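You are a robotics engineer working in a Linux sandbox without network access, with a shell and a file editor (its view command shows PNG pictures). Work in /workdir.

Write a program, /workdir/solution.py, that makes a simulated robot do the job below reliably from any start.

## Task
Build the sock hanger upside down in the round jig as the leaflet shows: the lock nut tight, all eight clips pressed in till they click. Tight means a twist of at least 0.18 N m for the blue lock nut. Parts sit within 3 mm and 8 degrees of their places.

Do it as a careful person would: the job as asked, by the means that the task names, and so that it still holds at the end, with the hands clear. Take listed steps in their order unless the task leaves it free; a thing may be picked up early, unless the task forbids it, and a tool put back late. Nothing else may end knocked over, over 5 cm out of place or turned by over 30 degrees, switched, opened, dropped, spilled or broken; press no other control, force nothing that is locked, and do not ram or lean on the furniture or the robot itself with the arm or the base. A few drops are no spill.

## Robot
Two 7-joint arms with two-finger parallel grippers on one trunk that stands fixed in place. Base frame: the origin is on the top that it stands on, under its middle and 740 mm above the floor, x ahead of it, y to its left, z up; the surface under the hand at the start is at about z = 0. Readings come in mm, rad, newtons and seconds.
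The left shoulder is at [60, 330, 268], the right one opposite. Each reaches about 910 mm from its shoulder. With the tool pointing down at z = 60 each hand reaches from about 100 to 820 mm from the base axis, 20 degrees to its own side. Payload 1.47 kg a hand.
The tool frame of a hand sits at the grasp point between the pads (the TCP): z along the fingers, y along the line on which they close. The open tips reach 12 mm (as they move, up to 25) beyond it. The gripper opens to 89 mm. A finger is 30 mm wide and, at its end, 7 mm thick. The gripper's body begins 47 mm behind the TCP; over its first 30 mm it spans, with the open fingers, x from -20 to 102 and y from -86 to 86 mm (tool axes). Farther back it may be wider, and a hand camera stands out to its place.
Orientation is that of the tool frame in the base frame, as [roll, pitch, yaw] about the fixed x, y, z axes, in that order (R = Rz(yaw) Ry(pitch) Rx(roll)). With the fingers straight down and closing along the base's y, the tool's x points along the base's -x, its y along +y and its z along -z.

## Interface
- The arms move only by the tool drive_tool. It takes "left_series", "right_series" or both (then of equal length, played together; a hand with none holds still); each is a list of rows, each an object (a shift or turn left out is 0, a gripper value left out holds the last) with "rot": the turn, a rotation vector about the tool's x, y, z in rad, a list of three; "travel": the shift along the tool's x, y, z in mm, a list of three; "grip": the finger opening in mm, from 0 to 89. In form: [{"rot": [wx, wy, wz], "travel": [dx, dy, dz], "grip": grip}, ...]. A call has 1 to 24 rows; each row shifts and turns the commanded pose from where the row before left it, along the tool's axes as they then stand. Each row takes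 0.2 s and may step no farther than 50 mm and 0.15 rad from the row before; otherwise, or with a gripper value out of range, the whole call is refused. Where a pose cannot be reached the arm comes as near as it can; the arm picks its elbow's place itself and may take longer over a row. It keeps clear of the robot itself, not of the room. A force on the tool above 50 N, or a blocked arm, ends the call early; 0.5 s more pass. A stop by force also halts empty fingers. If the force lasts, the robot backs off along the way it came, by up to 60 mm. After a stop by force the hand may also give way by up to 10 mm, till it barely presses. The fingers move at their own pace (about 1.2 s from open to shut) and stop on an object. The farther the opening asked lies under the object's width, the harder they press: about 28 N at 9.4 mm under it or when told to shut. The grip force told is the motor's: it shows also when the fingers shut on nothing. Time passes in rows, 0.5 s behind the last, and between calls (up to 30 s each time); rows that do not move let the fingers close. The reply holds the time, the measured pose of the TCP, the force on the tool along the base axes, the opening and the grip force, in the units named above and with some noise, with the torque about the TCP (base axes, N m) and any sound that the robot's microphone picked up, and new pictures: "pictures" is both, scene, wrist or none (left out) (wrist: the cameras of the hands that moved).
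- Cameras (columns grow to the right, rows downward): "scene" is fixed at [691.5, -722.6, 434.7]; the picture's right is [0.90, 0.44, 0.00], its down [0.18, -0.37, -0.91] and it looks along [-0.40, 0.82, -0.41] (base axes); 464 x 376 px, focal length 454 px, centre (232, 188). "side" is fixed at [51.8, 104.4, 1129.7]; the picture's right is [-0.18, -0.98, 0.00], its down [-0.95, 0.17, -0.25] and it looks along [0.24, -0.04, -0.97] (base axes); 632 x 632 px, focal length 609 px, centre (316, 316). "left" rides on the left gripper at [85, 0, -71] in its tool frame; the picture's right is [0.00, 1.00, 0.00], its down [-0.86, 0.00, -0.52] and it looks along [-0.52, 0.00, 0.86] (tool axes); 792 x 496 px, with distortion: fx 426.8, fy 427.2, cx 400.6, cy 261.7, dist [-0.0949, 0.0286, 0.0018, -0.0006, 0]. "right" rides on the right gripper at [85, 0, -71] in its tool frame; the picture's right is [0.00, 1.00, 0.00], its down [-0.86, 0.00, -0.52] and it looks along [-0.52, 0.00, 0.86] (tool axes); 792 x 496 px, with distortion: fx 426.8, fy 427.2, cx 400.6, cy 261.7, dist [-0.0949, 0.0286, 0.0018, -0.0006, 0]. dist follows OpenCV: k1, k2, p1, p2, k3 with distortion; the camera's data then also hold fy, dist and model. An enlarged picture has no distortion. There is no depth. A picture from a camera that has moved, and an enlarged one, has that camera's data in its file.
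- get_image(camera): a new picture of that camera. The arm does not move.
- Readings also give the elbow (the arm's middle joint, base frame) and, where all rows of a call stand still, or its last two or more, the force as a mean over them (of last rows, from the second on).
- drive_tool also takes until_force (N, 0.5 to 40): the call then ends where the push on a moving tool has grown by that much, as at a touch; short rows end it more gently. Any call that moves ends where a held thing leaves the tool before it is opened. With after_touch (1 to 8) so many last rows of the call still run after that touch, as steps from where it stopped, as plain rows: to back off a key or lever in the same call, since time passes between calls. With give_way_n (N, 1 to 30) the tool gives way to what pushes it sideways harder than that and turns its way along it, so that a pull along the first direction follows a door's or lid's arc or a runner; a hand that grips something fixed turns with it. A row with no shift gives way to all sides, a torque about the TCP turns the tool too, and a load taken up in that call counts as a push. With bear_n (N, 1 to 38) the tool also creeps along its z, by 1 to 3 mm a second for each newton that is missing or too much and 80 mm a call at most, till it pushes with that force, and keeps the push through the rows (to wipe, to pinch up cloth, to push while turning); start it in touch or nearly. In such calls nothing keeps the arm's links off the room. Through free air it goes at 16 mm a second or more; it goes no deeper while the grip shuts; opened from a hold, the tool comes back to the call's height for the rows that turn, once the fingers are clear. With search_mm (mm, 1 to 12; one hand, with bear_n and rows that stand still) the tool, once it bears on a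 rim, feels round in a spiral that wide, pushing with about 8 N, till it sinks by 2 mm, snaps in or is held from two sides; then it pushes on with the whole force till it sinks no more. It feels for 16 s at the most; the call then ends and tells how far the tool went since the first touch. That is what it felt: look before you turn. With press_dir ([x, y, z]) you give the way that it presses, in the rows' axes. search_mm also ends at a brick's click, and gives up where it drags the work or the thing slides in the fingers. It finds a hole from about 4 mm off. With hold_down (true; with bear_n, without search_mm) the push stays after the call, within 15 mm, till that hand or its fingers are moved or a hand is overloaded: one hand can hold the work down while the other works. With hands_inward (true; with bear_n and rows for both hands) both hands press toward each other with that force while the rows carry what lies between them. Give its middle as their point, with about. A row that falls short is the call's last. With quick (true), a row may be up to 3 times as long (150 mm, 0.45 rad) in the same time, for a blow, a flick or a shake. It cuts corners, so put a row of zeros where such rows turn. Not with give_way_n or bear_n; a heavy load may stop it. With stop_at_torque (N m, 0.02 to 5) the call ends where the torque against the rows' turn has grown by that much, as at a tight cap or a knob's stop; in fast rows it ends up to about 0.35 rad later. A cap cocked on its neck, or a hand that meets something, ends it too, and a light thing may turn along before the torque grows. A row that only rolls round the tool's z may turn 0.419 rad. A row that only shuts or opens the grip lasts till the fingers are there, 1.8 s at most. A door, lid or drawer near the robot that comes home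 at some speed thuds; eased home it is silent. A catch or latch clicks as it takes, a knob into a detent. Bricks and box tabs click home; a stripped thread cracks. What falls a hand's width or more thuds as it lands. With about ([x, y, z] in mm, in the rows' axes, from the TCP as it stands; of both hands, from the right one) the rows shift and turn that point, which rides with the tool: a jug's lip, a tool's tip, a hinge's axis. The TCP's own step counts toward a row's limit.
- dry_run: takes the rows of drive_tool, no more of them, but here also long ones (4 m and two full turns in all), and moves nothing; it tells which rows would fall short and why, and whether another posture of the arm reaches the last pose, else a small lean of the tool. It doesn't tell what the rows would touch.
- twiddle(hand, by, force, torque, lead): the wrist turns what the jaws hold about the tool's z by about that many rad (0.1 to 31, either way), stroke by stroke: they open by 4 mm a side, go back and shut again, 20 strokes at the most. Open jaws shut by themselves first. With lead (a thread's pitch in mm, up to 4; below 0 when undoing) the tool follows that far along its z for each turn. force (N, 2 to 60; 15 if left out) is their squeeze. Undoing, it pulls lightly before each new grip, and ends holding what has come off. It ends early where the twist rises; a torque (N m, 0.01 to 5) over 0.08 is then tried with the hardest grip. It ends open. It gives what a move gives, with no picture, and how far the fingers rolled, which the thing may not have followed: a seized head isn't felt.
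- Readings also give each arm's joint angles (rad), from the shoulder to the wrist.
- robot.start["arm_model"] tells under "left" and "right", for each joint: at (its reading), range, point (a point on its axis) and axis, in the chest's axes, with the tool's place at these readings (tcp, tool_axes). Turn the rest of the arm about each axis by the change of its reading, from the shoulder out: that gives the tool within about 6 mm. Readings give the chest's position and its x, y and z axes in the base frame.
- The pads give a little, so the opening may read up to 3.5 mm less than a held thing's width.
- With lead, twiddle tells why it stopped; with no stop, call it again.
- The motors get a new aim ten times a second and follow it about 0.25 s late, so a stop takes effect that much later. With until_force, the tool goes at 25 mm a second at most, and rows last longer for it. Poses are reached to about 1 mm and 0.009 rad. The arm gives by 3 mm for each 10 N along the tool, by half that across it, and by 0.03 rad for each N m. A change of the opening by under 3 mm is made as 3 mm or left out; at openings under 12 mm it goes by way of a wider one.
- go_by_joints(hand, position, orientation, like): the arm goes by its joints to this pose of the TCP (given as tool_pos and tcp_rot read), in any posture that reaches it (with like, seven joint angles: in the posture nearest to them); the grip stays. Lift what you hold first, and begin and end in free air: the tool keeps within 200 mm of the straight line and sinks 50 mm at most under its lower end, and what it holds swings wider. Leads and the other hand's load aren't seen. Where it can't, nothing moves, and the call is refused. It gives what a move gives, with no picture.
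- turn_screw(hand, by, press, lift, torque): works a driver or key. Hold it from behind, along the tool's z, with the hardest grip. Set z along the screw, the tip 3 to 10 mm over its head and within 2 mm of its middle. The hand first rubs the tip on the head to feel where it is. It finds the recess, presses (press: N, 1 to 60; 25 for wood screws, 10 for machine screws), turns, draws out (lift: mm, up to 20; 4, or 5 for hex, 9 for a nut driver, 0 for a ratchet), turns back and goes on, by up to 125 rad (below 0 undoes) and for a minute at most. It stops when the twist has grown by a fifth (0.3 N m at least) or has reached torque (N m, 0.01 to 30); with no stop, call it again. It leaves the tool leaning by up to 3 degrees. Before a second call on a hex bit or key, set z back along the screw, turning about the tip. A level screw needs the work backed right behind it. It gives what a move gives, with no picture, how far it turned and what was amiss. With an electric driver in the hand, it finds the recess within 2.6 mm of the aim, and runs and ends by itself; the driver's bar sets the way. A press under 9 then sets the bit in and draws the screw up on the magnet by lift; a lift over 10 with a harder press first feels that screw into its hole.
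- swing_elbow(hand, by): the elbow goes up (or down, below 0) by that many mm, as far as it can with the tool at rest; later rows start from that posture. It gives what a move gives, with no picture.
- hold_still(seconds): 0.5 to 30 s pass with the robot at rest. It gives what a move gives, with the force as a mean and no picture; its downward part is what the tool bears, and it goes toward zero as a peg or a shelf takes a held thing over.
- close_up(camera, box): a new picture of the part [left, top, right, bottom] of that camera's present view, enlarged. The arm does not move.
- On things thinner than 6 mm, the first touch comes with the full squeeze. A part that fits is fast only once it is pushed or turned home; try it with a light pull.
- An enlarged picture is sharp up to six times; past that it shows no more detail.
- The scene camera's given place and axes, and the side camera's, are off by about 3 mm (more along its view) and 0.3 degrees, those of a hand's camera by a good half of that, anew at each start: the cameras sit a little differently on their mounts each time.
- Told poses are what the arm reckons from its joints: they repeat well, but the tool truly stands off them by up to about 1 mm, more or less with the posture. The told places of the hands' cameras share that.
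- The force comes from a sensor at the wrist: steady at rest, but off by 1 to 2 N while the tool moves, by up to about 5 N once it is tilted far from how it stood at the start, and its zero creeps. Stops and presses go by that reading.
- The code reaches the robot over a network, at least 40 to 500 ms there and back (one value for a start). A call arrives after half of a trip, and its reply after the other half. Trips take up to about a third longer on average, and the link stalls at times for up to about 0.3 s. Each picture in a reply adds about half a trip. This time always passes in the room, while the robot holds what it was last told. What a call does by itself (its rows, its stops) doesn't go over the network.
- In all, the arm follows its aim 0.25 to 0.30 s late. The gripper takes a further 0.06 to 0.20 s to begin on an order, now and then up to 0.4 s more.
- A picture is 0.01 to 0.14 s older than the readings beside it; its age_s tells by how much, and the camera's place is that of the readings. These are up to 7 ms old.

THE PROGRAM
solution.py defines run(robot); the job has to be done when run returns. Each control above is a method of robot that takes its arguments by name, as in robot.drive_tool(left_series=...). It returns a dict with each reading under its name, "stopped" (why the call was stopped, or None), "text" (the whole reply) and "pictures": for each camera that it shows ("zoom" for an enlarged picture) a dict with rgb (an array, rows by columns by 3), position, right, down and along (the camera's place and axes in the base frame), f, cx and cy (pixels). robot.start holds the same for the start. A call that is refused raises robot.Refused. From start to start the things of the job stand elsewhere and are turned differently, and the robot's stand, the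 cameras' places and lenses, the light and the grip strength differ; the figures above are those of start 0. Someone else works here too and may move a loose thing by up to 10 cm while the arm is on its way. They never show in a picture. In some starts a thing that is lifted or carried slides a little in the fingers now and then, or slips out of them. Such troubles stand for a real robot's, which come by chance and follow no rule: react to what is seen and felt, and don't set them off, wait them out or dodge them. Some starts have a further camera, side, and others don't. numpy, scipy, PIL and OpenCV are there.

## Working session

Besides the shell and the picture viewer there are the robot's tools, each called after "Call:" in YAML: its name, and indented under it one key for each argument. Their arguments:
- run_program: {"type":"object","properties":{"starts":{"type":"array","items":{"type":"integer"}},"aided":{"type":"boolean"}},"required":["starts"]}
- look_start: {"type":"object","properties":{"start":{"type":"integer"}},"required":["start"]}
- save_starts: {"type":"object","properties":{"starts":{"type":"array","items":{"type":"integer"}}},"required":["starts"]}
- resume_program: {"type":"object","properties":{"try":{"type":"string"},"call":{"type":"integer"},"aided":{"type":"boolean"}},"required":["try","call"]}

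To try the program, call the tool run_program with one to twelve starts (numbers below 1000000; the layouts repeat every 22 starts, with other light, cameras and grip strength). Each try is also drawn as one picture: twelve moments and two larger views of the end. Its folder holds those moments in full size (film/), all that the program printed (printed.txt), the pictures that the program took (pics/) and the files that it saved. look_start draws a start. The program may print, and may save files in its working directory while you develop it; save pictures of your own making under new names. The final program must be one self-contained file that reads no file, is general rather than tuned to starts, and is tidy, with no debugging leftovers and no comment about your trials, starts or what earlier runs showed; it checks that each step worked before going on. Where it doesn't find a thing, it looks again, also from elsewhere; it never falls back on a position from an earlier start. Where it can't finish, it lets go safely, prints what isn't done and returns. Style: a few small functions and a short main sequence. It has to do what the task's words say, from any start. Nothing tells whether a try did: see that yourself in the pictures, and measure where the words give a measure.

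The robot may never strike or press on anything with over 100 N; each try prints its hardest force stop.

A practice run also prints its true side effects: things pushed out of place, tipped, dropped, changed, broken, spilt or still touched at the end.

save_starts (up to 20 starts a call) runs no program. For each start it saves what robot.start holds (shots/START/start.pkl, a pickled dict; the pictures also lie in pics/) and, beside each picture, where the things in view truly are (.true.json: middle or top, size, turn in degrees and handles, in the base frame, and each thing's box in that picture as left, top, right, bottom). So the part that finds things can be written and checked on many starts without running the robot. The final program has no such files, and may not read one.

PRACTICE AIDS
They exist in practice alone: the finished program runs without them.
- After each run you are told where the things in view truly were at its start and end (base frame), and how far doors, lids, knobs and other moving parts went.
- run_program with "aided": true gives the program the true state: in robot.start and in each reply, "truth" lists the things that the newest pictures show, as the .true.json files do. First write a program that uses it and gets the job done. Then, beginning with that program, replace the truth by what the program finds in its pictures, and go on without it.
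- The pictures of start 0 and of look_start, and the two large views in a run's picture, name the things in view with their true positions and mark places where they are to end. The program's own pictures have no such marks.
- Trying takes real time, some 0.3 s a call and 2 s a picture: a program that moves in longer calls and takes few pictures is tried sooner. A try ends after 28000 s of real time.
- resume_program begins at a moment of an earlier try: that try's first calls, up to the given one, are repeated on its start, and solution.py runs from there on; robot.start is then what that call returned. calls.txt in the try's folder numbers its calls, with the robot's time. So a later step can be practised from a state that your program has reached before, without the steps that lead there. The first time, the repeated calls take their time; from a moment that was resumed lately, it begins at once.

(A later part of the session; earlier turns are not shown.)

```bash
cd /workdir && wc -l dev/p*.py && cat dev/p1_base.py dev/p4_hand.py
```

```text
  101 dev/p1_base.py
  163 dev/p2_shapes.py
  335 dev/p3_vision.py
  168 dev/p4_hand.py
  131 dev/p5_kinds.py
  473 dev/p6_bench.py
  261 dev/p7_job.py
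    5 dev/pre_lock.py
   18 dev/pre_pop.py
 1655 total
"""Builds the sock hanger in its jig: hook, hub, eight arms, lock nut, eight clips.

Lengths are in mm and poses are 4 x 4 matrices in the base frame. A hand's "heading" is the
compass direction of its tool x, the side that carries the camera.
"""
from dataclasses import dataclass
from functools import cached_property
from itertools import product

import cv2
import numpy as np
from scipy import ndimage
from scipy.optimize import least_squares
from scipy.spatial import ConvexHull, KDTree
from scipy.spatial.transform import Rotation


class Trouble(Exception):
    """A step did not work."""


class DeadEnd(Exception):
    """The job can't go on."""


# ---------------------------------------------------------------- poses

def pose_of(position=(0, 0, 0), turn=(0, 0, 0)):
    pose = np.eye(4)
    pose[:3, :3] = cv2.Rodrigues(np.array(turn, float))[0]
    pose[:3, 3] = position
    return pose


def level(position, yaw=0.0):
    return pose_of(position, (0, 0, yaw))


def tool_down(position, heading, lean=0.0):
    return level(position, heading) @ pose_of(turn=(np.pi, 0, 0)) @ pose_of(turn=(0, lean, 0))


def shifted(pose, shift):
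    return pose_of(shift) @ pose


def raised(pose, height):
    return shifted(pose, (0, 0, height))


def apply(pose, points):
    return np.asarray(points, float) @ pose[:3, :3].T + pose[:3, 3]


def turn_of(pose):
    return Rotation.from_matrix(pose[:3, :3]).as_rotvec()


def yaw_of(pose):
    return np.arctan2(pose[1, 0] - pose[0, 1], pose[0, 0] + pose[1, 1])


def heading_of(pose):
    return np.arctan2(pose[0, 1], -pose[1, 1])


def tilt_of(pose):
    return np.arccos(np.clip(pose[2, 2], -1, 1))


def lean_of(tool):
    return np.pi - tilt_of(tool)


def backed(tool, distance):
    return tool @ pose_of((0, 0, -distance))


def alike(pose, other):
    change = inv(pose) @ other
    return norm(change[:3, 3]) < 5 and norm(turn_of(change)) < 0.15


def wrap(angle, period=2 * np.pi):
    return (angle + period / 2) % period - period / 2


def unit(angle):
    return np.array([np.cos(angle), np.sin(angle), 0.0])


def bearing(vector):
    return np.arctan2(vector[1], vector[0])


def lattice(*axes):
    return np.stack(np.meshgrid(*axes, indexing="ij"), -1).astype(float)


inv, norm = np.linalg.inv, np.linalg.norm
QUARTERS, TWELFTHS, BOTH_WAYS = np.arange(4) * np.pi / 2, np.arange(12) * np.pi / 6, (0, np.pi)


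# ---------------------------------------------------------------- the hands

def rows_along(way):
    steps = [inv(a) @ b for a, b in zip(way, way[1:])]
    return [{"travel": step[:3, 3].tolist(), "rot": turn_of(step).tolist()} for step in steps]


def gap_round(tool, opening, cloud):
    """How near the gripper comes to some points, up to 12 mm."""
    boxes, points = gripper_boxes(opening), apply(inv(tool), cloud)
    points = points[(abs(points - (0, 0, -135)) < (115, 105, 175)).all(1)][:, None]
    return np.maximum(boxes[:, 0] - points, points - boxes[:, 1]).max(2).min(initial=12)


class Hand:
    """An arm with its gripper and camera; jig is the jig's pose as this arm measures it. What it drops goes into lost."""

    def __init__(self, robot, side, lost):
        self.robot, self.side, self.lost, self.state = robot, side, lost, robot.start
        self.sign = 1 if side == "left" else -1
        self.shoulder = np.array(robot.start["arm_model"][side]["point"][0]) * (1, 1, 0)
        self.gains, self.camera_error = white_balance(robot.start["pictures"][side]), np.zeros(6)
        self.mount = inv(self.pose) @ View(robot.start["pictures"][side]).told
        self.berth = tool_down((330, 450 * self.sign, 280), 0)
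        self.aim, self.jig, self.load, self.heard, self.tall = self.pose, None, None, "", np.zeros((0, 3))

    def read(self, name):
        return np.array(self.state[f"{self.side}_{name}"], float)

    @property
    def pose(self):
        return pose_of(self.read("tool_pos"), Rotation.from_euler("xyz", self.read("tcp_rot")).as_rotvec())

    @property
    def width(self):
        return float(self.read("gripper_width"))

    def call(self, control, **arguments):
        self.state = getattr(self.robot, control)(**arguments)
        self.heard += "".join(line for line in self.state["text"].splitlines() if line.startswith("heard"))
        if self.load and (self.width < 3 or "left the tool" in (self.state["stopped"] or "")):
            kind, self.load = self.load.kind, None
            self.lost.append((kind, self.pose[:3, 3]))
            raise Trouble(f"the {kind.name} slipped out of the fingers")
        return self.state

    def drive(self, rows, **options):
        for first in range(0, len(rows), 24):
            reply = self.call("drive_tool", **{self.side + "_series": rows[first:first + 24]}, **options)
            if reply["stopped"]:
                break
        return reply

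    def bear(self, force, **options):
        """Pushes straight down with a force."""
        return self.drive([{}] * 6, bear_n=force, press_dir=(-self.pose[2, :3]).tolist(), **options)

    def ease(self):
        """Takes the push off, so that the tool doesn't spring when the fingers open."""
        for _ in range(2):
            self.bear(1, give_way_n=1)

    def grip(self, opening):
        self.drive([{"grip": float(opening)}])

    def wrist(self, pose):
        """From the foot of the arm to its wrist, at a tool pose."""
        return apply(pose, (0, 0, -WRIST_LENGTH)) - self.shoulder

    def twist(self, pose):
        """How far the last joint is from the middle of its range, at a tool pose."""
        return wrap(heading_of(pose) - bearing(self.wrist(pose)))

    def way(self, start, goal, step, curved=False):
        """Poses on a straight line, or on a curve round the shoulder with the wrist turning through its middle."""
        here, there = start[:3, 3] - self.shoulder, goal[:3, 3] - self.shoulder
        roll, bend = wrap(heading_of(goal) - heading_of(start)), 0
        if curved:
            joint, bend = self.sign * self.read("joint angles")[6], wrap(bearing(there) - bearing(here))
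            swing = wrap(bearing(self.wrist(goal)) - bearing(self.wrist(start)))
            roll = self.twist(goal) - joint - wrap(self.twist(start) - joint) + swing
        lean = turn_of(inv(level((0, 0, 0), roll) @ start) @ goal)
        there = apply(level((0, 0, 0), -bend), there)
        length = norm(there - here) + abs(bend) * max(norm(here[:2]), norm(there[:2]))
        way = []
        for t in np.linspace(0, 1, int(np.ceil(max(length / step, (abs(roll) + norm(lean)) / 0.145, 1))) + 1):
            way.append(level((0, 0, 0), roll * t) @ start @ pose_of(turn=lean * t))
            way[-1][:3, 3] = self.shoulder + apply(level((0, 0, 0), bend * t), here + (there - here) * t)
        return way

    def move(self, goal, step=30, curved=False, **options):
        """Moves to a goal, taking out half of what the last move missed by; tells why it was stopped, if it was."""
        start, miss = self.pose, inv(self.aim) @ self.pose
        if norm(miss[:3, 3]) < 1.5 and norm(turn_of(miss)) < 0.015:
            start = self.aim @ pose_of(miss[:3, 3] / 2, turn_of(miss) / 2)
        stopped = self.drive(rows_along(self.way(start, goal, step, curved)), **options)["stopped"]
        self.aim = self.pose if stopped else goal
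        return stopped

    def draw_out(self, goal):
        """Moves gently out of a tight place; where the tool catches on something, it steps away from the jig and goes on."""
        for _ in range(4):
            if not self.move(goal, step=5, until_force=12):
                return
            away = 4 * unit(bearing((self.pose - self.jig)[:3, 3]))
            self.move(shifted(self.pose, away), step=2, until_force=12)
            goal = shifted(goal, away)
        raise DeadEnd(f"the {self.side} hand is caught")

    def height_over(self, clear, goal):
        """The height of the TCP at which gripper and load stay above clear on the way to a goal."""
        outline = gripper_corners(self.width)
        if self.load:
            outline = np.vstack([outline, apply(self.load.held, self.load.kind.shape.vertices)])
        return clear - min((outline @ pose[2, :3]).min() for pose in self.way(self.pose, goal, 100, curved=True))

    def route(self, goal, clear):
        """The poses over the hand and over a goal between which it stays above the height clear and off the tall points."""
        for height in self.height_over(clear, goal) + np.arange(0, 161, 40):
            ends = [raised(pose, max(height - pose[2, 3], 0)) for pose in (self.pose, goal)]
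            if all(gap_round(pose, self.width, self.tall) > 10 for pose in self.way(*ends, 40, curved=True)):
                break
        return ends

    def travel(self, goal, clear):
        """Rises, swings over and comes down at a goal; tells whether it got there."""
        lifted, above = self.route(goal, clear)
        stopped = lifted[2, 3] > self.pose[2, 3] + 3 and self.move(lifted)
        stopped = stopped or self.move(above, step=40, curved=True)
        if not stopped and alike(self.pose, above) and above[2, 3] > goal[2, 3]:
            stopped = self.move(goal, step=25)
        if stopped:
            raise Trouble(f"the {self.side} hand was stopped: {stopped}")
        return alike(self.pose, goal)

    def reaches(self, goal, clear):
        """Asks the robot whether it could travel to a goal with its fingers as they are."""
        lifted, above = self.route(goal, clear)
        swing = self.way(lifted, above, 40, curved=True)
        rows = rows_along([self.pose] + swing[:-1][::len(swing) // 16 + 1] + [above, goal])
        return "every row is in reach" in self.robot.dry_run(**{self.side + "_series": rows})["text"]

    def look(self):
        picture = self.drive([{}], pictures="wrist")["pictures"][self.side]
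        view = View(picture, self.camera_error, self.gains)
        view.covers = [(finger_shape(self.width), self.pose)]
        return view

    def viewpoint(self, point, distance, heading):
        """The upright tool pose whose camera looks at a point from a distance."""
        tool = tool_down((0, 0, 0), heading)
        camera = tool @ self.mount
        return shifted(tool, point - camera[:3, 3] - distance * camera[:3, 2])

    def park(self):
        self.travel(self.berth, 255)

    def straighten(self, limit):
        """Puts the elbow back over the arm's own plane if it has swung off by more than a limit; tells whether it had."""
        if abs(self.read("joint angles")[2]) < limit:
            return False
        self.park()
        like = [-self.sign * bearing(self.wrist(self.berth)), -0.65, 0, 2.4, 0, 1.35, self.sign * self.twist(self.berth)]
        self.call("go_by_joints", hand=self.side, position=self.berth[:3, 3].tolist(), like=[float(angle) for angle in like],
                  orientation=Rotation.from_matrix(self.berth[:3, :3]).as_euler("xyz").tolist())
        return True
```

```bash
cd /workdir && cat dev/p5_kinds.py dev/p6_bench.py
```

```text
# ---------------------------------------------------------------- the parts and how to take them

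@dataclass(eq=False)
class Grasp:
    """A way to take a part; tool is the tool's pose in the part's frame. The part may measure up to slack less than width."""
    tool: np.ndarray
    width: float
    opening: float
    cost: float
    slack: float = 4.2


@dataclass(eq=False)
class Kind:
    """A kind of part and the side of the hand that fits it.

    It waits at the height rest in its holder, if it has one, and looks like waiting there. It goes in from entry
    above its seat, and is in once it stands less than proud above it. tumbled lists (stance, grasps) for the
    other ways in which it can lie.
    """
    name: str
    count: int
    side: str
    colour: str
    shape: Shape
    entry: float
    proud: float
    grasps: list
    tumbled: list
    rest: float = 0.0
    holder: Shape = None
    waiting: Shape = None

    def __post_init__(self):
        self.waiting = self.waiting or self.shape
        self.stances = [np.eye(4)] + [stance for stance, _ in self.tumbled]


@dataclass(eq=False)
class Part:
    """A part and its pose. A stray one doesn't lie where it first waited; for a cornered one no grasp was found."""
    kind: Kind
    pose: np.ndarray
    stray: bool = False
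    cornered: bool = False

    @property
    def middle(self):
        return apply(self.pose, self.kind.shape.middle)

    @property
    def upright(self):
        return tilt_of(self.pose) < 0.7

    @property
    def grasps(self):
        ways = [(np.eye(4), self.kind.grasps)] + self.kind.tumbled
        return [grasp for stance, grasps in ways if tilt_of(self.pose @ inv(stance)) < 0.9 for grasp in grasps]


@dataclass(eq=False)
class Load:
    """A part in the fingers; held is its pose in the tool frame."""
    kind: Kind
    grasp: Grasp
    held: np.ndarray


def grasp_of(point, heading, width, play, lean=0.0, cost=0.0, stance=np.eye(4)):
    """The grasp over a point whose lowest finger corner stays at the height of that point."""
    rise = 15 * abs(np.sin(lean))
    tool = backed(raised(tool_down(point, heading, lean), rise), tip_reach(width))
    return Grasp(inv(stance) @ tool, width, width + 2 * play, cost + rise / 2)


def corner_grasp(point, heading, width, lean, cost, stance=np.eye(4)):
    """The grasp whose lowest finger corners lie on both sides of a point."""
    ahead = 15 * np.cos(lean) * np.clip(lean / 0.5, -1, 1) * unit(heading)
    return grasp_of(point + ahead, heading, width, 5.5, lean, cost, stance)


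def pinches(part):
    """Makeshift grasps of a part as it lies, from any side. It may turn as they shut; they only fetch it out of a corner."""
    points, grasps = apply(part.pose, part.kind.shape.cloud), []
    for centre, heading, lean in product(apply(part.pose, part.kind.shape.centres[[0, 1, -1]]), np.arange(20) * np.pi / 10,
                                         np.radians((0, -16, -24, -32, -36, 16, 32, 44, 54))):
        tool = corner_grasp(np.array((*centre[:2], points[:, 2].min() + 1.5)), heading, 0, lean, 0).tool
        x, y, z = apply(inv(tool), points).T
        across = y[(abs(x) < 16) & (z < tip_reach(0) + 1)]
        if len(across) > 10 and np.ptp(across) < 70:
            width = np.ptp(across)
            tool = tool @ pose_of((0, across.min() + width / 2, tip_reach(0) - tip_reach(width)))
            grasps.append(Grasp(inv(part.pose) @ tool, width, width + 11, 3 + width / 4 + 7 * abs(np.sin(lean)), width - 5))
    return grasps


def tumbled(shape, angles, contact, width, floor, headings=BOTH_WAYS, leans=(0, 16, -16, -28, 40, 50, 57)):
    """A stance, given by Euler angles in degrees, and its grasps with a finger corner under the contact point."""
    stance = pose_of(turn=Rotation.from_euler("zyx", angles, degrees=True).as_rotvec())
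    stance[2, 3] = -apply(stance, shape.vertices)[:, 2].min()
    point = apply(stance, contact) * (1, 1, 0)
    return stance, [corner_grasp(point + (0, 0, floor + extra), heading, width, lean, extra, stance)
                    for heading, lean, extra in product(headings, np.radians(leans), (0, 2.5))]


def arm_kind(colour):
    shape, end, places = ARMS[colour], arm_length(colour), (53, 42, 62) if colour == "teal" else (27, 21, 35)
    by_bar = [grasp_of((x, 0, 1.3), heading, 8, 5, lean, cost=0.3 * (x != places[0]) + 0.5 * (heading == 0))
              for x, heading, lean in product(places, BOTH_WAYS, np.radians([0, 8, -8, 16, -16, 24, -24, -31, 32]))]
    ways = [tumbled(shape, (0, 0, roll), (end, 0, 7.5), width, floor, leans=(0, 16, -16, -28, 30, 45))
            for roll, width, floor in ((90, 15, 11), (-90, 15, 11), (180, 17.6, 9))]
    return Kind(colour + " arm", 4, "left", colour, shape, 7, 3, by_bar, ways)


ARM_KINDS = {colour: arm_kind(colour) for colour in ARMS}
HOOKS = Kind("hook", 1, "right", "pale", HOOK, 53, 8,
             [grasp_of((0, 0, 14.5), heading, 10.8, 9) for heading in BOTH_WAYS],
             [tumbled(HOOK, (yaw, 81, 0), (0, 0, 26), 10.8, 7) for yaw in (90, -90)], JIG_TOP, STAND_BLOCK, STAND)
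HUBS = Kind("hub", 1, "right", "pale", HUB, 34, 4,
            [grasp_of((0, 0, 1.3), heading, 58.8, 7, lean) for heading in TWELFTHS for lean in np.radians([0, 12, 24])],
            [tumbled(HUB, (0, 180, 0), (0, 0, 5), 58.8, 2, TWELFTHS), tumbled(HUB, (0, 90, 0), (0, 0, 5), 58.8, 20)])
NUTS = Kind("lock nut", 1, "left", "blue", NUT, 17, 12.5,
            [grasp_of((0, 0, 6), heading, 29, 8, lean) for heading in TWELFTHS for lean in np.radians([0, 12, 24])],
            [tumbled(NUT, (0, 180, 0), (0, 0, 2), 54.6, 8, TWELFTHS), tumbled(NUT, (0, 127, 0), (0, 0, 2), 54.6, 12, TWELFTHS)])
CLIPS = Kind("clip", 8, "right", "yellow", CLIP, 10, 7,
             [grasp_of((0, 0, 13), heading, 11.8 + abs(np.sin(heading)), 6, lean, cost=0.5 * abs(np.sin(heading)))
              for heading in QUARTERS for lean in np.radians([0, 8, -8, 16, -16, 24, -24, 30])],
             [tumbled(CLIP, (yaw, 92.5, 0), (0, 0, 25), 13.3, 1.8) for yaw in (0, 90, 180, 270)], TRAY_TOP, TRAY_CELL)
KINDS = (HOOKS, HUBS, *ARM_KINDS.values(), NUTS, CLIPS)


# ---------------------------------------------------------------- finding the jig

def find_jig(hand):
    """The jig's rough pose, from the first picture that shows it well."""
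    for y in (None, 0, 200, -100):
        if y is not None:
            hand.travel(tool_down((450, y * hand.sign, 330), 0), 300)
        pose, score = spot_jig(hand.look())
        if score > 0.7:
            return pose
    raise Trouble("the jig was not found")


def calibrate(hand, jig, clear):
    """Looks at the jig from all sides, and fits its pose together with the camera's mounting error."""
    views, azimuth = [], bearing(jig[:3, 3] - hand.shoulder)
    for twist, aside, distance in ((-2.1, -60, 200), (-1.0, 60, 260), (0, -60, 260), (1.0, 60, 190), (2.1, 0, 220)):
        point = apply(jig, (0, 0, JIG_TOP)) + aside * unit(azimuth + twist + np.pi / 2)
        hand.travel(hand.viewpoint(point, distance, azimuth + twist), clear)
        views.append(hand.look())
    guesses = [[fit([view], JIG, jig @ level((0, 0, 0), yaw), reach=8) for view in views] for yaw in (0, np.pi / 2)]
    fits = max(guesses, key=lambda fits: sum(score for _, score in fits))
    if min(score for _, score in fits) < 0.6:
        raise Trouble("the jig could not be measured")
    matches = [match(view, JIG, pose, (), 1.5) for view, (pose, _) in zip(views, fits)]

    def jig_at(values):
        return level(fits[0][0][:3, 3] * (1, 1, 0) + values[:3], yaw_of(fits[0][0]) + values[3])

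    def errors(values):
        mounting = pose_of(values[4:7], values[7:])
        gaps = [misfit(view, jig_at(values), m, view.told @ mounting) for view, m in zip(views, matches)]
        return np.r_[softened(np.concatenate(gaps), 0.3), values[2], values[4:7] / 5, values[7:] * 60]
    values = least_squares(errors, np.zeros(10), x_scale=[1, 1, 1, 0.01, 1, 1, 1, 0.01, 0.01, 0.01]).x
    hand.jig, hand.camera_error = jig_at(values), values[4:]


# ---------------------------------------------------------------- what is where

def of_kind(parts, *kinds):
    return [part for part in parts if part.kind in kinds]


class Bench:
    """What is known of the room: loose parts in the base frame, built ones in the jig's frame.

    lost lists (kind, point) for the parts that have to be sought anew. Since the last part was fitted, those in
    vacant have turned out not to be there, and the tool poses in failed have not worked.
    """

    def __init__(self, robot):
        self.loose, self.built, self.lost, self.vacant, self.failed = [], [], [], [], []
        self.hands = {side: Hand(robot, side, self.lost) for side in ("left", "right")}
        self.fixtures = [(COLUMN, level(place)) for place in [(15, 0, 0)] + [h.shoulder for h in self.hands.values()]]
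        self.hand, self.jig, self.locked = None, None, False

    @property
    def clear(self):
        """A height above everything on the table."""
        tops = [apply(part.pose, part.kind.shape.vertices)[:, 2].max() for part in self.loose + self.built]
        return max(tops + [98]) + 15

    def use(self, side):
        """Hands the work over to one hand and takes the other out of its way."""
        hand = self.hands[side]
        if hand is not self.hand:
            self.hands["left" if side == "right" else "right"].park()
            self.hand = hand
        hand.straighten(1.1)
        if hand.jig is None:
            self.orient(hand)
        return hand

    def orient(self, hand):
        """A hand's first look round: at the jig, at the leaflet behind it and at the parts that it is to fit."""
        calibrate(hand, find_jig(hand) if self.jig is None else self.jig, self.clear)
        if self.jig is None:
            self.jig = hand.jig
            hand.travel(hand.viewpoint(self.jig[:3, 3] + (230, 0, 60), 430, -2.9 * hand.sign), self.clear)
            leaflet = spot_leaflet(hand.look(), self.jig)
            if leaflet is not None:
                self.fixtures.append((LEAFLET, leaflet))
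                for each in self.hands.values():
                    each.tall = apply(leaflet, LEAFLET.cloud[::5])
        self.survey([kind for kind in KINDS if kind.side == hand.side])

    def go(self, goal):
        """Takes the hand to a goal; where the arm falls short, once more from its straight posture."""
        if not self.hand.travel(goal, self.clear):
            self.hand.straighten(0)
            if not self.hand.travel(goal, self.clear):
                self.failed.append(goal)
                raise Trouble(f"the {self.hand.side} hand fell short")

    def things(self, without=None):
        """Everything that is known to stand in the room, as (shape, pose), the jig first."""
        return ([(JIG, self.hand.jig)] + self.fixtures
                + [(part.kind.holder, part.pose) for part in self.loose if part.kind.holder and not part.stray]
                + [(part.kind.shape, part.pose) for part in self.loose if part is not without]
                + [(part.kind.shape, self.hand.jig @ part.pose) for part in self.built if part is not without])

    def cloud(self, without=None):
        return np.vstack([apply(pose, shape.cloud) for shape, pose in self.things(without)])

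    def missing(self, kind):
        return kind.count - len(of_kind(self.built + self.loose, kind))

    def unseat(self, part):
        """Notes that a part that was built in has to be sought anew."""
        self.built.remove(part)
        self.lost.append((part.kind, apply(self.jig, part.middle)))

    def survey(self, kinds):
        """Looks over the hand's side of the table, from several places if need be, for waiting parts of these kinds."""
        hand, scores = self.hand, {}
        centre, kept = hand.jig[:3, 3], [part for part in self.loose if part.kind not in kinds or part.stray]

        def on_table(point):
            return 40 < point[0] < 720 and abs(point[1]) < 760 and (point - centre)[1] * hand.sign > -150 and norm((point - centre)[:2]) > 110

        for x, y, heading in ((490, 260, 0), (300, 420, 1.3), (330, 130, -1.2), (520, 120, 0.3), (420, 480, 0.4)):
            hand.travel(tool_down((x, centre[1] + y * hand.sign, 320), heading * hand.sign), 230)
            view = hand.look()
            view.covers += [(JIG, hand.jig)] + [thing for thing in self.fixtures if thing[0] in (COLUMN, LEAFLET)]
            for kind in kinds:
                scores.update((Part(kind, pose), score) for pose, score in spot(view, kind.waiting, kind.colour, kind.rest, on_table))
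            self.loose = list(kept)
            for part in sorted(scores, key=scores.get, reverse=True):
                twin = any(norm(part.middle - other.middle) < 16 for other in of_kind(self.loose + self.vacant, part.kind))
                if not twin and self.missing(part.kind) > 0:
                    self.loose.append(part)
            if not any(self.missing(kind) for kind in kinds):
                break

    def views_round(self, point, distance=260):
        """Pictures of a point from up to four sides."""
        hand, cloud, views = self.hand, self.cloud(), []
        azimuth = bearing(point - hand.shoulder)
        easier = unit(azimuth) * np.sign(450 - norm(point - hand.shoulder))
        hand.grip(89)
        for twist in sorted((-2.1, -0.7, 0.7, 2.1), reverse=bool(hand.twist(hand.pose) > 0)):
            poses = (hand.viewpoint(point + more * easier, distance + more * 0.7, azimuth + twist) for more in (0, 45, 90, 135, 180))
            pose = next((pose for pose in poses if strain(hand, pose, 89, cloud) < 5 and hand.reaches(pose, self.clear)), None)
            if pose is not None:
                hand.travel(pose, self.clear)
                views.append(hand.look())
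        return views

    def search(self, kind, point):
        """Looks round a point for a part that may lie in any way, and may have shifted the hub; tells whether it found one."""
        views = self.views_round(np.array([*point[:2], 45]))
        if len(views) < 2:
            return False
        self.measure(views, of_kind(self.built, HUBS))
        slots = [raised(self.hand.jig, JIG_TOP)] + [pose for shape, pose in self.fixtures if shape is STAND_BLOCK]
        hints = [slot @ pose_of((x, 0, 0)) for slot in slots for x in range(-16, 17, 8) if kind is HOOKS]
        pose, score = spot_fallen(views, kind.shape, kind.colour, kind.stances, point, self.things(), hints)
        if score > 0.45:
            self.loose.append(Part(kind, pose, stray=True))
        return score > 0.45

    def scour(self, kind, centre, radius):
        """Searches place after place within a radius of a centre, the nearest first; tells whether it found a part."""
        places = [centre, self.jig[:3, 3], *lattice((150, 340, 530), range(-570, 571, 190), [0]).reshape(-1, 3)]
        for distance, point in sorted(((norm((point - centre)[:2]), point) for point in places), key=lambda place: place[0]):
            if distance < radius:
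< truncated lines 300-315 >
...ise DeadEnd(f"no {kind.name} was found")

    def inspect(self, part, view):
        """Measures a waiting part from close by; False if it isn't where it was."""
        kind, middle = part.kind, level(part.middle)
        covers = [thing for thing in self.things(part) if thing[0] is not kind.holder]
        turns = {CLIPS: np.arange(-3, 5) * np.pi / 8, HOOKS: [0]}.get(kind, BOTH_WAYS)
        fits = [fit([view], kind.waiting, middle @ level((0, 0, 0), turn) @ inv(middle) @ part.pose, covers=covers) for turn in turns]
        pose, score = max(fits, key=lambda f: f[1] - 0.02 * abs(wrap(yaw_of(f[0]) - yaw_of(part.pose))))
        if score > 0.5:
            part.pose = level((*pose[:2, 3], kind.rest), yaw_of(pose))
        return score > 0.5

    def measure(self, views, parts, load=(), slack=SEATED):
        """Updates the poses of some built parts from pictures; tells the jig's pose in them and the parts' scores."""
        jig, score = fit(views, JIG, self.hand.jig, (1, 1, 0.3, 0.0005, 0.0005, 0.01), self.things()[1:] + list(load), reach=2)
        jig, scores = jig if score > 0.6 else self.hand.jig, []
        for part in parts:
            shape = HOOK_HEAD if part.kind is HOOKS else part.kind.shape
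            pose, score = fit(views, shape, jig @ part.pose, slack, self.things(part)[1:] + list(load), reach=3)
            if score > 0.45:
                part.pose = inv(jig) @ pose
            scores.append(score)
        return jig, scores


# ---------------------------------------------------------------- planning

def strain(hand, tool, opening, cloud):
    """How awkward a tool pose is: infinite where it is out of reach or the gripper would touch something."""
    twist, wrist = abs(hand.twist(tool)), hand.wrist(tool)
    tips = apply(tool, [(0, side * (opening / 2 + 3.5), tip_reach(opening)) for side in (1, -1)]) - hand.shoulder
    unfolded = min(np.hypot(norm(wrist[:2]) - 76, wrist[2] - 268) - 141, norm(wrist[:2]) - 170, norm(tips[:, :2], axis=1).min() - 92)
    if twist > 2.75 or unfolded < 0 or lean_of(tool) > 1.16 or apply(tool, gripper_corners(opening))[:, 2].min() < 0.7:
        return np.inf
    gap = gap_round(tool, opening, cloud)
    return np.inf if gap < 0.9 else 4 / gap + 4 * max(twist - 2.2, 0) + 10 * max(lean_of(tool) - 0.6, 0) + max(3 - unfolded / 6, 0)


def set_downs(kind, grasp, held):
    """(cost, tool pose over the origin) for letting a part go on the table; best where it settles nearest to upright."""
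    options, corners = [], gripper_corners(grasp.width + 5)
    for axis, angle in product(np.eye(3)[:2], np.radians(range(-64, 65, 4))):
        tool = tool_down((0, 0, 0), 0) @ pose_of(turn=axis * angle)
        points = apply(tool @ held, kind.shape.vertices)
        tool = raised(tool, -min(points[:, 2].min(), apply(tool, corners)[:, 2].min() - 0.8))
        topple, settled = min((tilt_of(tool @ held @ inv(stance)), tilt_of(stance)) for stance in kind.stances)
        height = apply(tool @ held, kind.shape.middle)[2]
        options.append((24 * settled * (not kind.holder) + 12 * topple + (0.25 if axis[1] else 0.7) * height + abs(angle), tool))
    return sorted(options, key=lambda option: option[0])


def easiest(bench, part, grasps, ends_of):
    """The grasps that keep clear of the room, the easiest first, each with its easiest ends: [(grasp, ends)]."""
    hand, cloud, plans = bench.hand, bench.cloud(part), []
    for grasp in grasps:
        tool = part.pose @ grasp.tool
        failures = sum(alike(tool, failed) for failed in bench.failed)
        cost = grasp.cost + strain(hand, tool, grasp.opening, cloud) + (6 * failures if failures < 3 else np.inf)
        if cost < np.inf and all(strain(hand, raised(backed(tool, 50), up), grasp.width + 30, cloud) < np.inf for up in (0, 30)):
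            ends = sorted((end for end in ends_of(grasp, cloud) if end[0] < np.inf), key=lambda end: end[0])
            plans += [(cost + ends[0][0], grasp, [end for _, end in ends[:3]])] if ends else []
    return [plan[1:] for plan in sorted(plans, key=lambda plan: plan[0])[:30]]


def plan(bench, part, seats=()):
    """The easiest grasp that takes a part, with the easiest of the seats that it can then go to: (grasp, seat) or None."""
    hand = bench.hand

    def to_seats(grasp, cloud):
        return [(strain(hand, hand.jig @ seat @ grasp.tool, grasp.width + 6, cloud), seat) for seat in seats]

    def to_table(grasp, _):
        return [(4 * set_downs(part.kind, grasp, inv(grasp.tool))[0][0], None)]
    plans = easiest(bench, part, part.grasps, to_seats if seats else to_table)
    plans += [] if seats else easiest(bench, part, pinches(part), lambda *_: [(0, None)])
    for grasp, ends in plans:
        if abs(hand.width - grasp.opening) > 3:
            hand.grip(grasp.opening)
        for seat in ends if hand.reaches(part.pose @ grasp.tool, bench.clear) else ():
            if seat is None or hand.reaches(hand.jig @ seat @ grasp.tool, bench.clear):
                return grasp, seat
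    return plan(bench, part, seats) if plans and hand.straighten(0.25) else None


# ---------------------------------------------------------------- taking and putting

FIRM, SLID = (3, 0.5, 0.05, 0.002, 0.002, 0.05), (3, 0.5, 3, 0.01, 0.1, 0.05)


def approach(bench, part, seats, choice):
    """Brings the open fingers before a part, and plans again as long as a close look shows it elsewhere."""
    hand = bench.hand
    for _ in range(3):
        planned = part.pose @ choice[0].tool
        hand.grip(max(choice[0].opening, 45))
        bench.go(backed(planned, 50))
        if not part.stray and not bench.inspect(part, hand.look()):
            kinds = [kind for kind in KINDS if kind.side == hand.side and of_kind(bench.loose, kind)]
            bench.loose.remove(part)
            bench.vacant.append(part)
            bench.survey(kinds)
            raise Trouble(f"the {part.kind.name} was not where it had been")
        if alike(planned, part.pose @ choice[0].tool):
            return choice
        choice = plan(bench, part, seats)
        if choice is None:
            break
    raise Trouble(f"the {part.kind.name} could not be approached")


def take(bench, part, seats, choice):
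    """Picks up a part as planned; tells the seat that it can go to."""
    hand, (grasp, seat) = bench.hand, approach(bench, part, seats, choice)
    goal = part.pose @ grasp.tool
    hand.grip(grasp.opening)
    hand.move(backed(goal, 28), step=10)
    arrived = not hand.move(goal, step=4, until_force=4) and norm((hand.pose - goal)[:3, 3]) < 2.5
    bench.loose.remove(part)
    if arrived:
        hand.grip(0)
    if not arrived or not -1.8 < grasp.width - hand.width < grasp.slack:
        bench.failed.append(goal)
        hand.grip(grasp.opening)
        hand.draw_out(backed(goal, 50))
        if part.stray:
            bench.lost.append((part.kind, part.middle))
        else:
            bench.loose.append(part)
        raise Trouble(f"the fingers did not get the {part.kind.name}")
    bench.fixtures += [(part.kind.holder, part.pose)] if part.kind.holder and not part.stray else []
    hand.load = Load(part.kind, grasp, inv(grasp.tool))
    lift(hand, part)
    return seat


def lift(hand, part):
    """Lifts a part out of what it stands in, or draws it out from under the jig's rim."""
    corners = apply(part.pose, part.kind.shape.vertices) - hand.jig[:3, 3]
    under = JIG_RADIUS + 8 - norm(corners[:, :2], axis=1).min()
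    if under < 0 or corners[:, 2].max() > 44:
        hand.draw_out(raised(hand.pose, max(18, part.kind.entry + 9)))
    else:
        hand.draw_out(raised(hand.pose, 18 if lean_of(hand.pose) < 0.6 else 4))
        hand.draw_out(shifted(hand.pose, 1.2 * under * unit(bearing(part.middle - hand.jig[:3, 3]))))


def free_spots(bench, kind, cloud):
    """Open places on the table, on the side of the hand that fits a kind of part; the best first."""
    spots = lattice(range(200, 601, 40), range(-560, 561, 40), [0]).reshape(-1, 3)
    room = KDTree(cloud[:, :2]).query(spots[:, :2])[0].clip(max=kind.shape.radius + 60)
    home = bench.jig[:3, 3] + (0, 300 * bench.hands[kind.side].sign, 0)
    return spots[np.argsort(norm(spots - home, axis=1) + norm(spots - bench.hand.shoulder, axis=1).clip(600) - 6 * room)[:10]]


def lay_down(bench):
    """Lays the held part down in the open, turned so that it can be taken again and brought to its seat."""
    hand, load, cloud = bench.hand, bench.hand.load, bench.cloud()
    spots, fitter = free_spots(bench, load.kind, cloud), bench.hands[load.kind.side]

    def awkwardness(goal):
        part = Part(load.kind, goal @ load.held)
        steep = [grasp for grasp in part.grasps if not part.upright and lean_of(grasp.tool) < 0.8]
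        again = min([20] + [strain(fitter, part.pose @ grasp.tool, grasp.opening, cloud) for grasp in steep])
        return strain(hand, goal, load.grasp.width + 5, cloud) + again
    for _, tool in set_downs(load.kind, load.grasp, load.held):
        centred = shifted(tool, -apply(tool @ load.held, load.kind.shape.middle) * (1, 1, 0))
        goals = [level(spot, bearing(spot - hand.shoulder) + twist) @ centred
                 for spot, twist in product(spots, (1.6, -1.6, 0.8, -0.8, 2.4, -2.4, 0))]
        for cost, goal in sorted(zip(map(awkwardness, goals), goals), key=lambda option: option[0])[:12]:
            if cost < 27 and hand.reaches(goal, bench.clear):
                bench.go(raised(goal, 20))
                hand.move(goal, step=3, until_force=3)
                bench.lost.append((load.kind, apply(goal @ load.held, load.kind.shape.middle)))
                return let_go(hand)
    raise Trouble(f"there is no room to lay the {load.kind.name} down")


def let_go(hand):
    """Opens the fingers and draws them back."""
    grasp, hand.load = hand.load.grasp, None
    hand.grip(grasp.width + 6)
    if abs(hand.pose[2, 1]) > 0.5:
        hand.draw_out(shifted(hand.pose, -25 * hand.pose[:3, 2] * (1, 1, -0.1)))
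    hand.draw_out(backed(hand.pose, 45))
    hand.grip(max(45, grasp.opening))


def restage(bench, part):
    """Lays a part that can't go straight to a seat down anew, by either hand."""
    for side in sorted(bench.hands, key=lambda side: side != part.kind.side):
        bench.use(side)
        choice = plan(bench, part)
        if choice:
            take(bench, part, (), choice)
            return lay_down(bench)
    if part.cornered:
        bench.loose.remove(part)
        bench.lost.append((part.kind, part.middle))
    part.cornered = True
    raise Trouble(f"the {part.kind.name} lies where it can't be taken")


def queue(bench, kind):
    """The loose parts of a kind: strays first, from the top, then those near the arm's foot, and cornered ones last."""
    bench.find(kind)
    shoulder = bench.hands[kind.side].shoulder
    return sorted(of_kind(bench.loose, kind), key=lambda part: (part.cornered, -part.stray * part.middle[2], norm(part.middle - shoulder)))


def fetch(bench, kind, seats):
    """Picks up a part of a kind and tells which of the seats it can go to."""
    first, *others = queue(bench, kind)
    bench.use(kind.side)
    in_the_way = any(part.stray and not part.cornered and part.middle[2] > JIG_TOP for part in bench.loose if part is not first)
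    for part in [first] + [part for part in others if not first.stray and not part.stray]:
        choice = not (first.stray and in_the_way) and (part.upright or kind.holder) and plan(bench, part, seats)
        if choice:
            return take(bench, part, seats, choice)
    restage(bench, first)
    raise Trouble(f"the {kind.name} could not go straight to a seat")


def measure_load(hand, view):
    """Updates the held part's pose in the tool from a picture, in case it has slid."""
    load, axes = hand.load, level((0, 0, 0), heading_of(hand.pose))
    believed, tips = hand.pose @ load.held, hand.pose @ pose_of((0, 0, 18))
    flips = [level((0, 0, 0), yaw) for yaw in BOTH_WAYS[:1 + (load.kind is HOOKS)]]
    trials = [(believed, FIRM, 0.07), (believed, SLID, 0)]
    trials += [(raised(tips @ pose_of(turn=(0, pitch, 0)) @ inv(tips) @ believed, -sink), SLID, -0.15)
               for pitch, sink in ((0, 6), (0.17, 2), (-0.17, 2))]
    best, most = believed, 0.4
    for (guess, slack, bonus), flip in product(trials, flips):
        if most < 1 + bonus:
            pose, score = fit([view], load.kind.shape, guess @ flip, slack, reach=4, axes=axes)
            best, most = (pose @ flip, score + bonus) if score + bonus > most else (best, most)
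    load.held = inv(hand.pose) @ best


def line_up(bench, seat_of, guides):
    """Measures the held part and its seat from just over it, and sets it before the entry; tells the seat."""
    hand, load, view = bench.hand, bench.hand.load, bench.hand.look()
    measure_load(hand, view)
    jig, _ = bench.measure([view], guides, [(load.kind.shape, hand.pose @ load.held)])
    seat = jig @ seat_of()
    for height in (7, 4.5, 2):
        hand.move(raised(seat, load.kind.entry + height) @ inv(load.held), step=5)
    return seat


def insert(bench, seat_of, guides=()):
    """Carries the held part over and lowers it into its seat; where it lands on an edge, looks again and feels round.

    seat_of gives the seat in the jig's frame; it may depend on the built parts named as guides.
    """
    hand, load = bench.hand, bench.hand.load
    hover = raised(hand.jig @ seat_of(), load.kind.entry + 12)
    bench.go(hover @ inv(load.held))
    for attempt in range(3):
        seat = line_up(bench, seat_of, guides)
        hand.move(raised(seat, -5) @ inv(load.held), step=2.5, until_force=4)
        if attempt and (hand.pose @ load.held - seat)[2, 3] > load.kind.proud:
            hand.bear(8, search_mm=5)
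            hand.ease()
        log("height", (hand.pose @ load.held - seat)[2, 3])
        if -3.5 < (hand.pose @ load.held - seat)[2, 3] < load.kind.proud:
            return
        hand.move(raised(hand.pose, 6), step=3)
        hand.move(hover @ inv(load.held), step=6)
    raise Trouble(f"the {load.kind.name} does not go in")


def release(bench, seat, fast=False):
    """Lets go of the held part on its seat and checks that it sits there, unless it is known to be fast."""
    hand, part = bench.hand, Part(bench.hand.load.kind, seat)
    let_go(hand)
    bench.built.append(part)
    score, = bench.measure([hand.look()], [part])[1]
    if not fast and not (score > 0.45 and sits(part, seat, 4)):
        part.pose = seat
        score, = bench.measure(bench.views_round(apply(hand.jig, part.middle), 200), [part])[1]
        if not (score > 0.4 and sits(part, seat, 4)):
            bench.unseat(part)
            raise Trouble(f"the {part.kind.name} does not sit right")
    bench.vacant, bench.failed = [], []


def sits(part, seat, within):
    turn = wrap(yaw_of(part.pose) - yaw_of(seat), 2 * np.pi / part.kind.shape.folds)
    return norm(part.middle - apply(seat, part.kind.shape.middle)) < within and abs(turn) < np.radians(7)
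```

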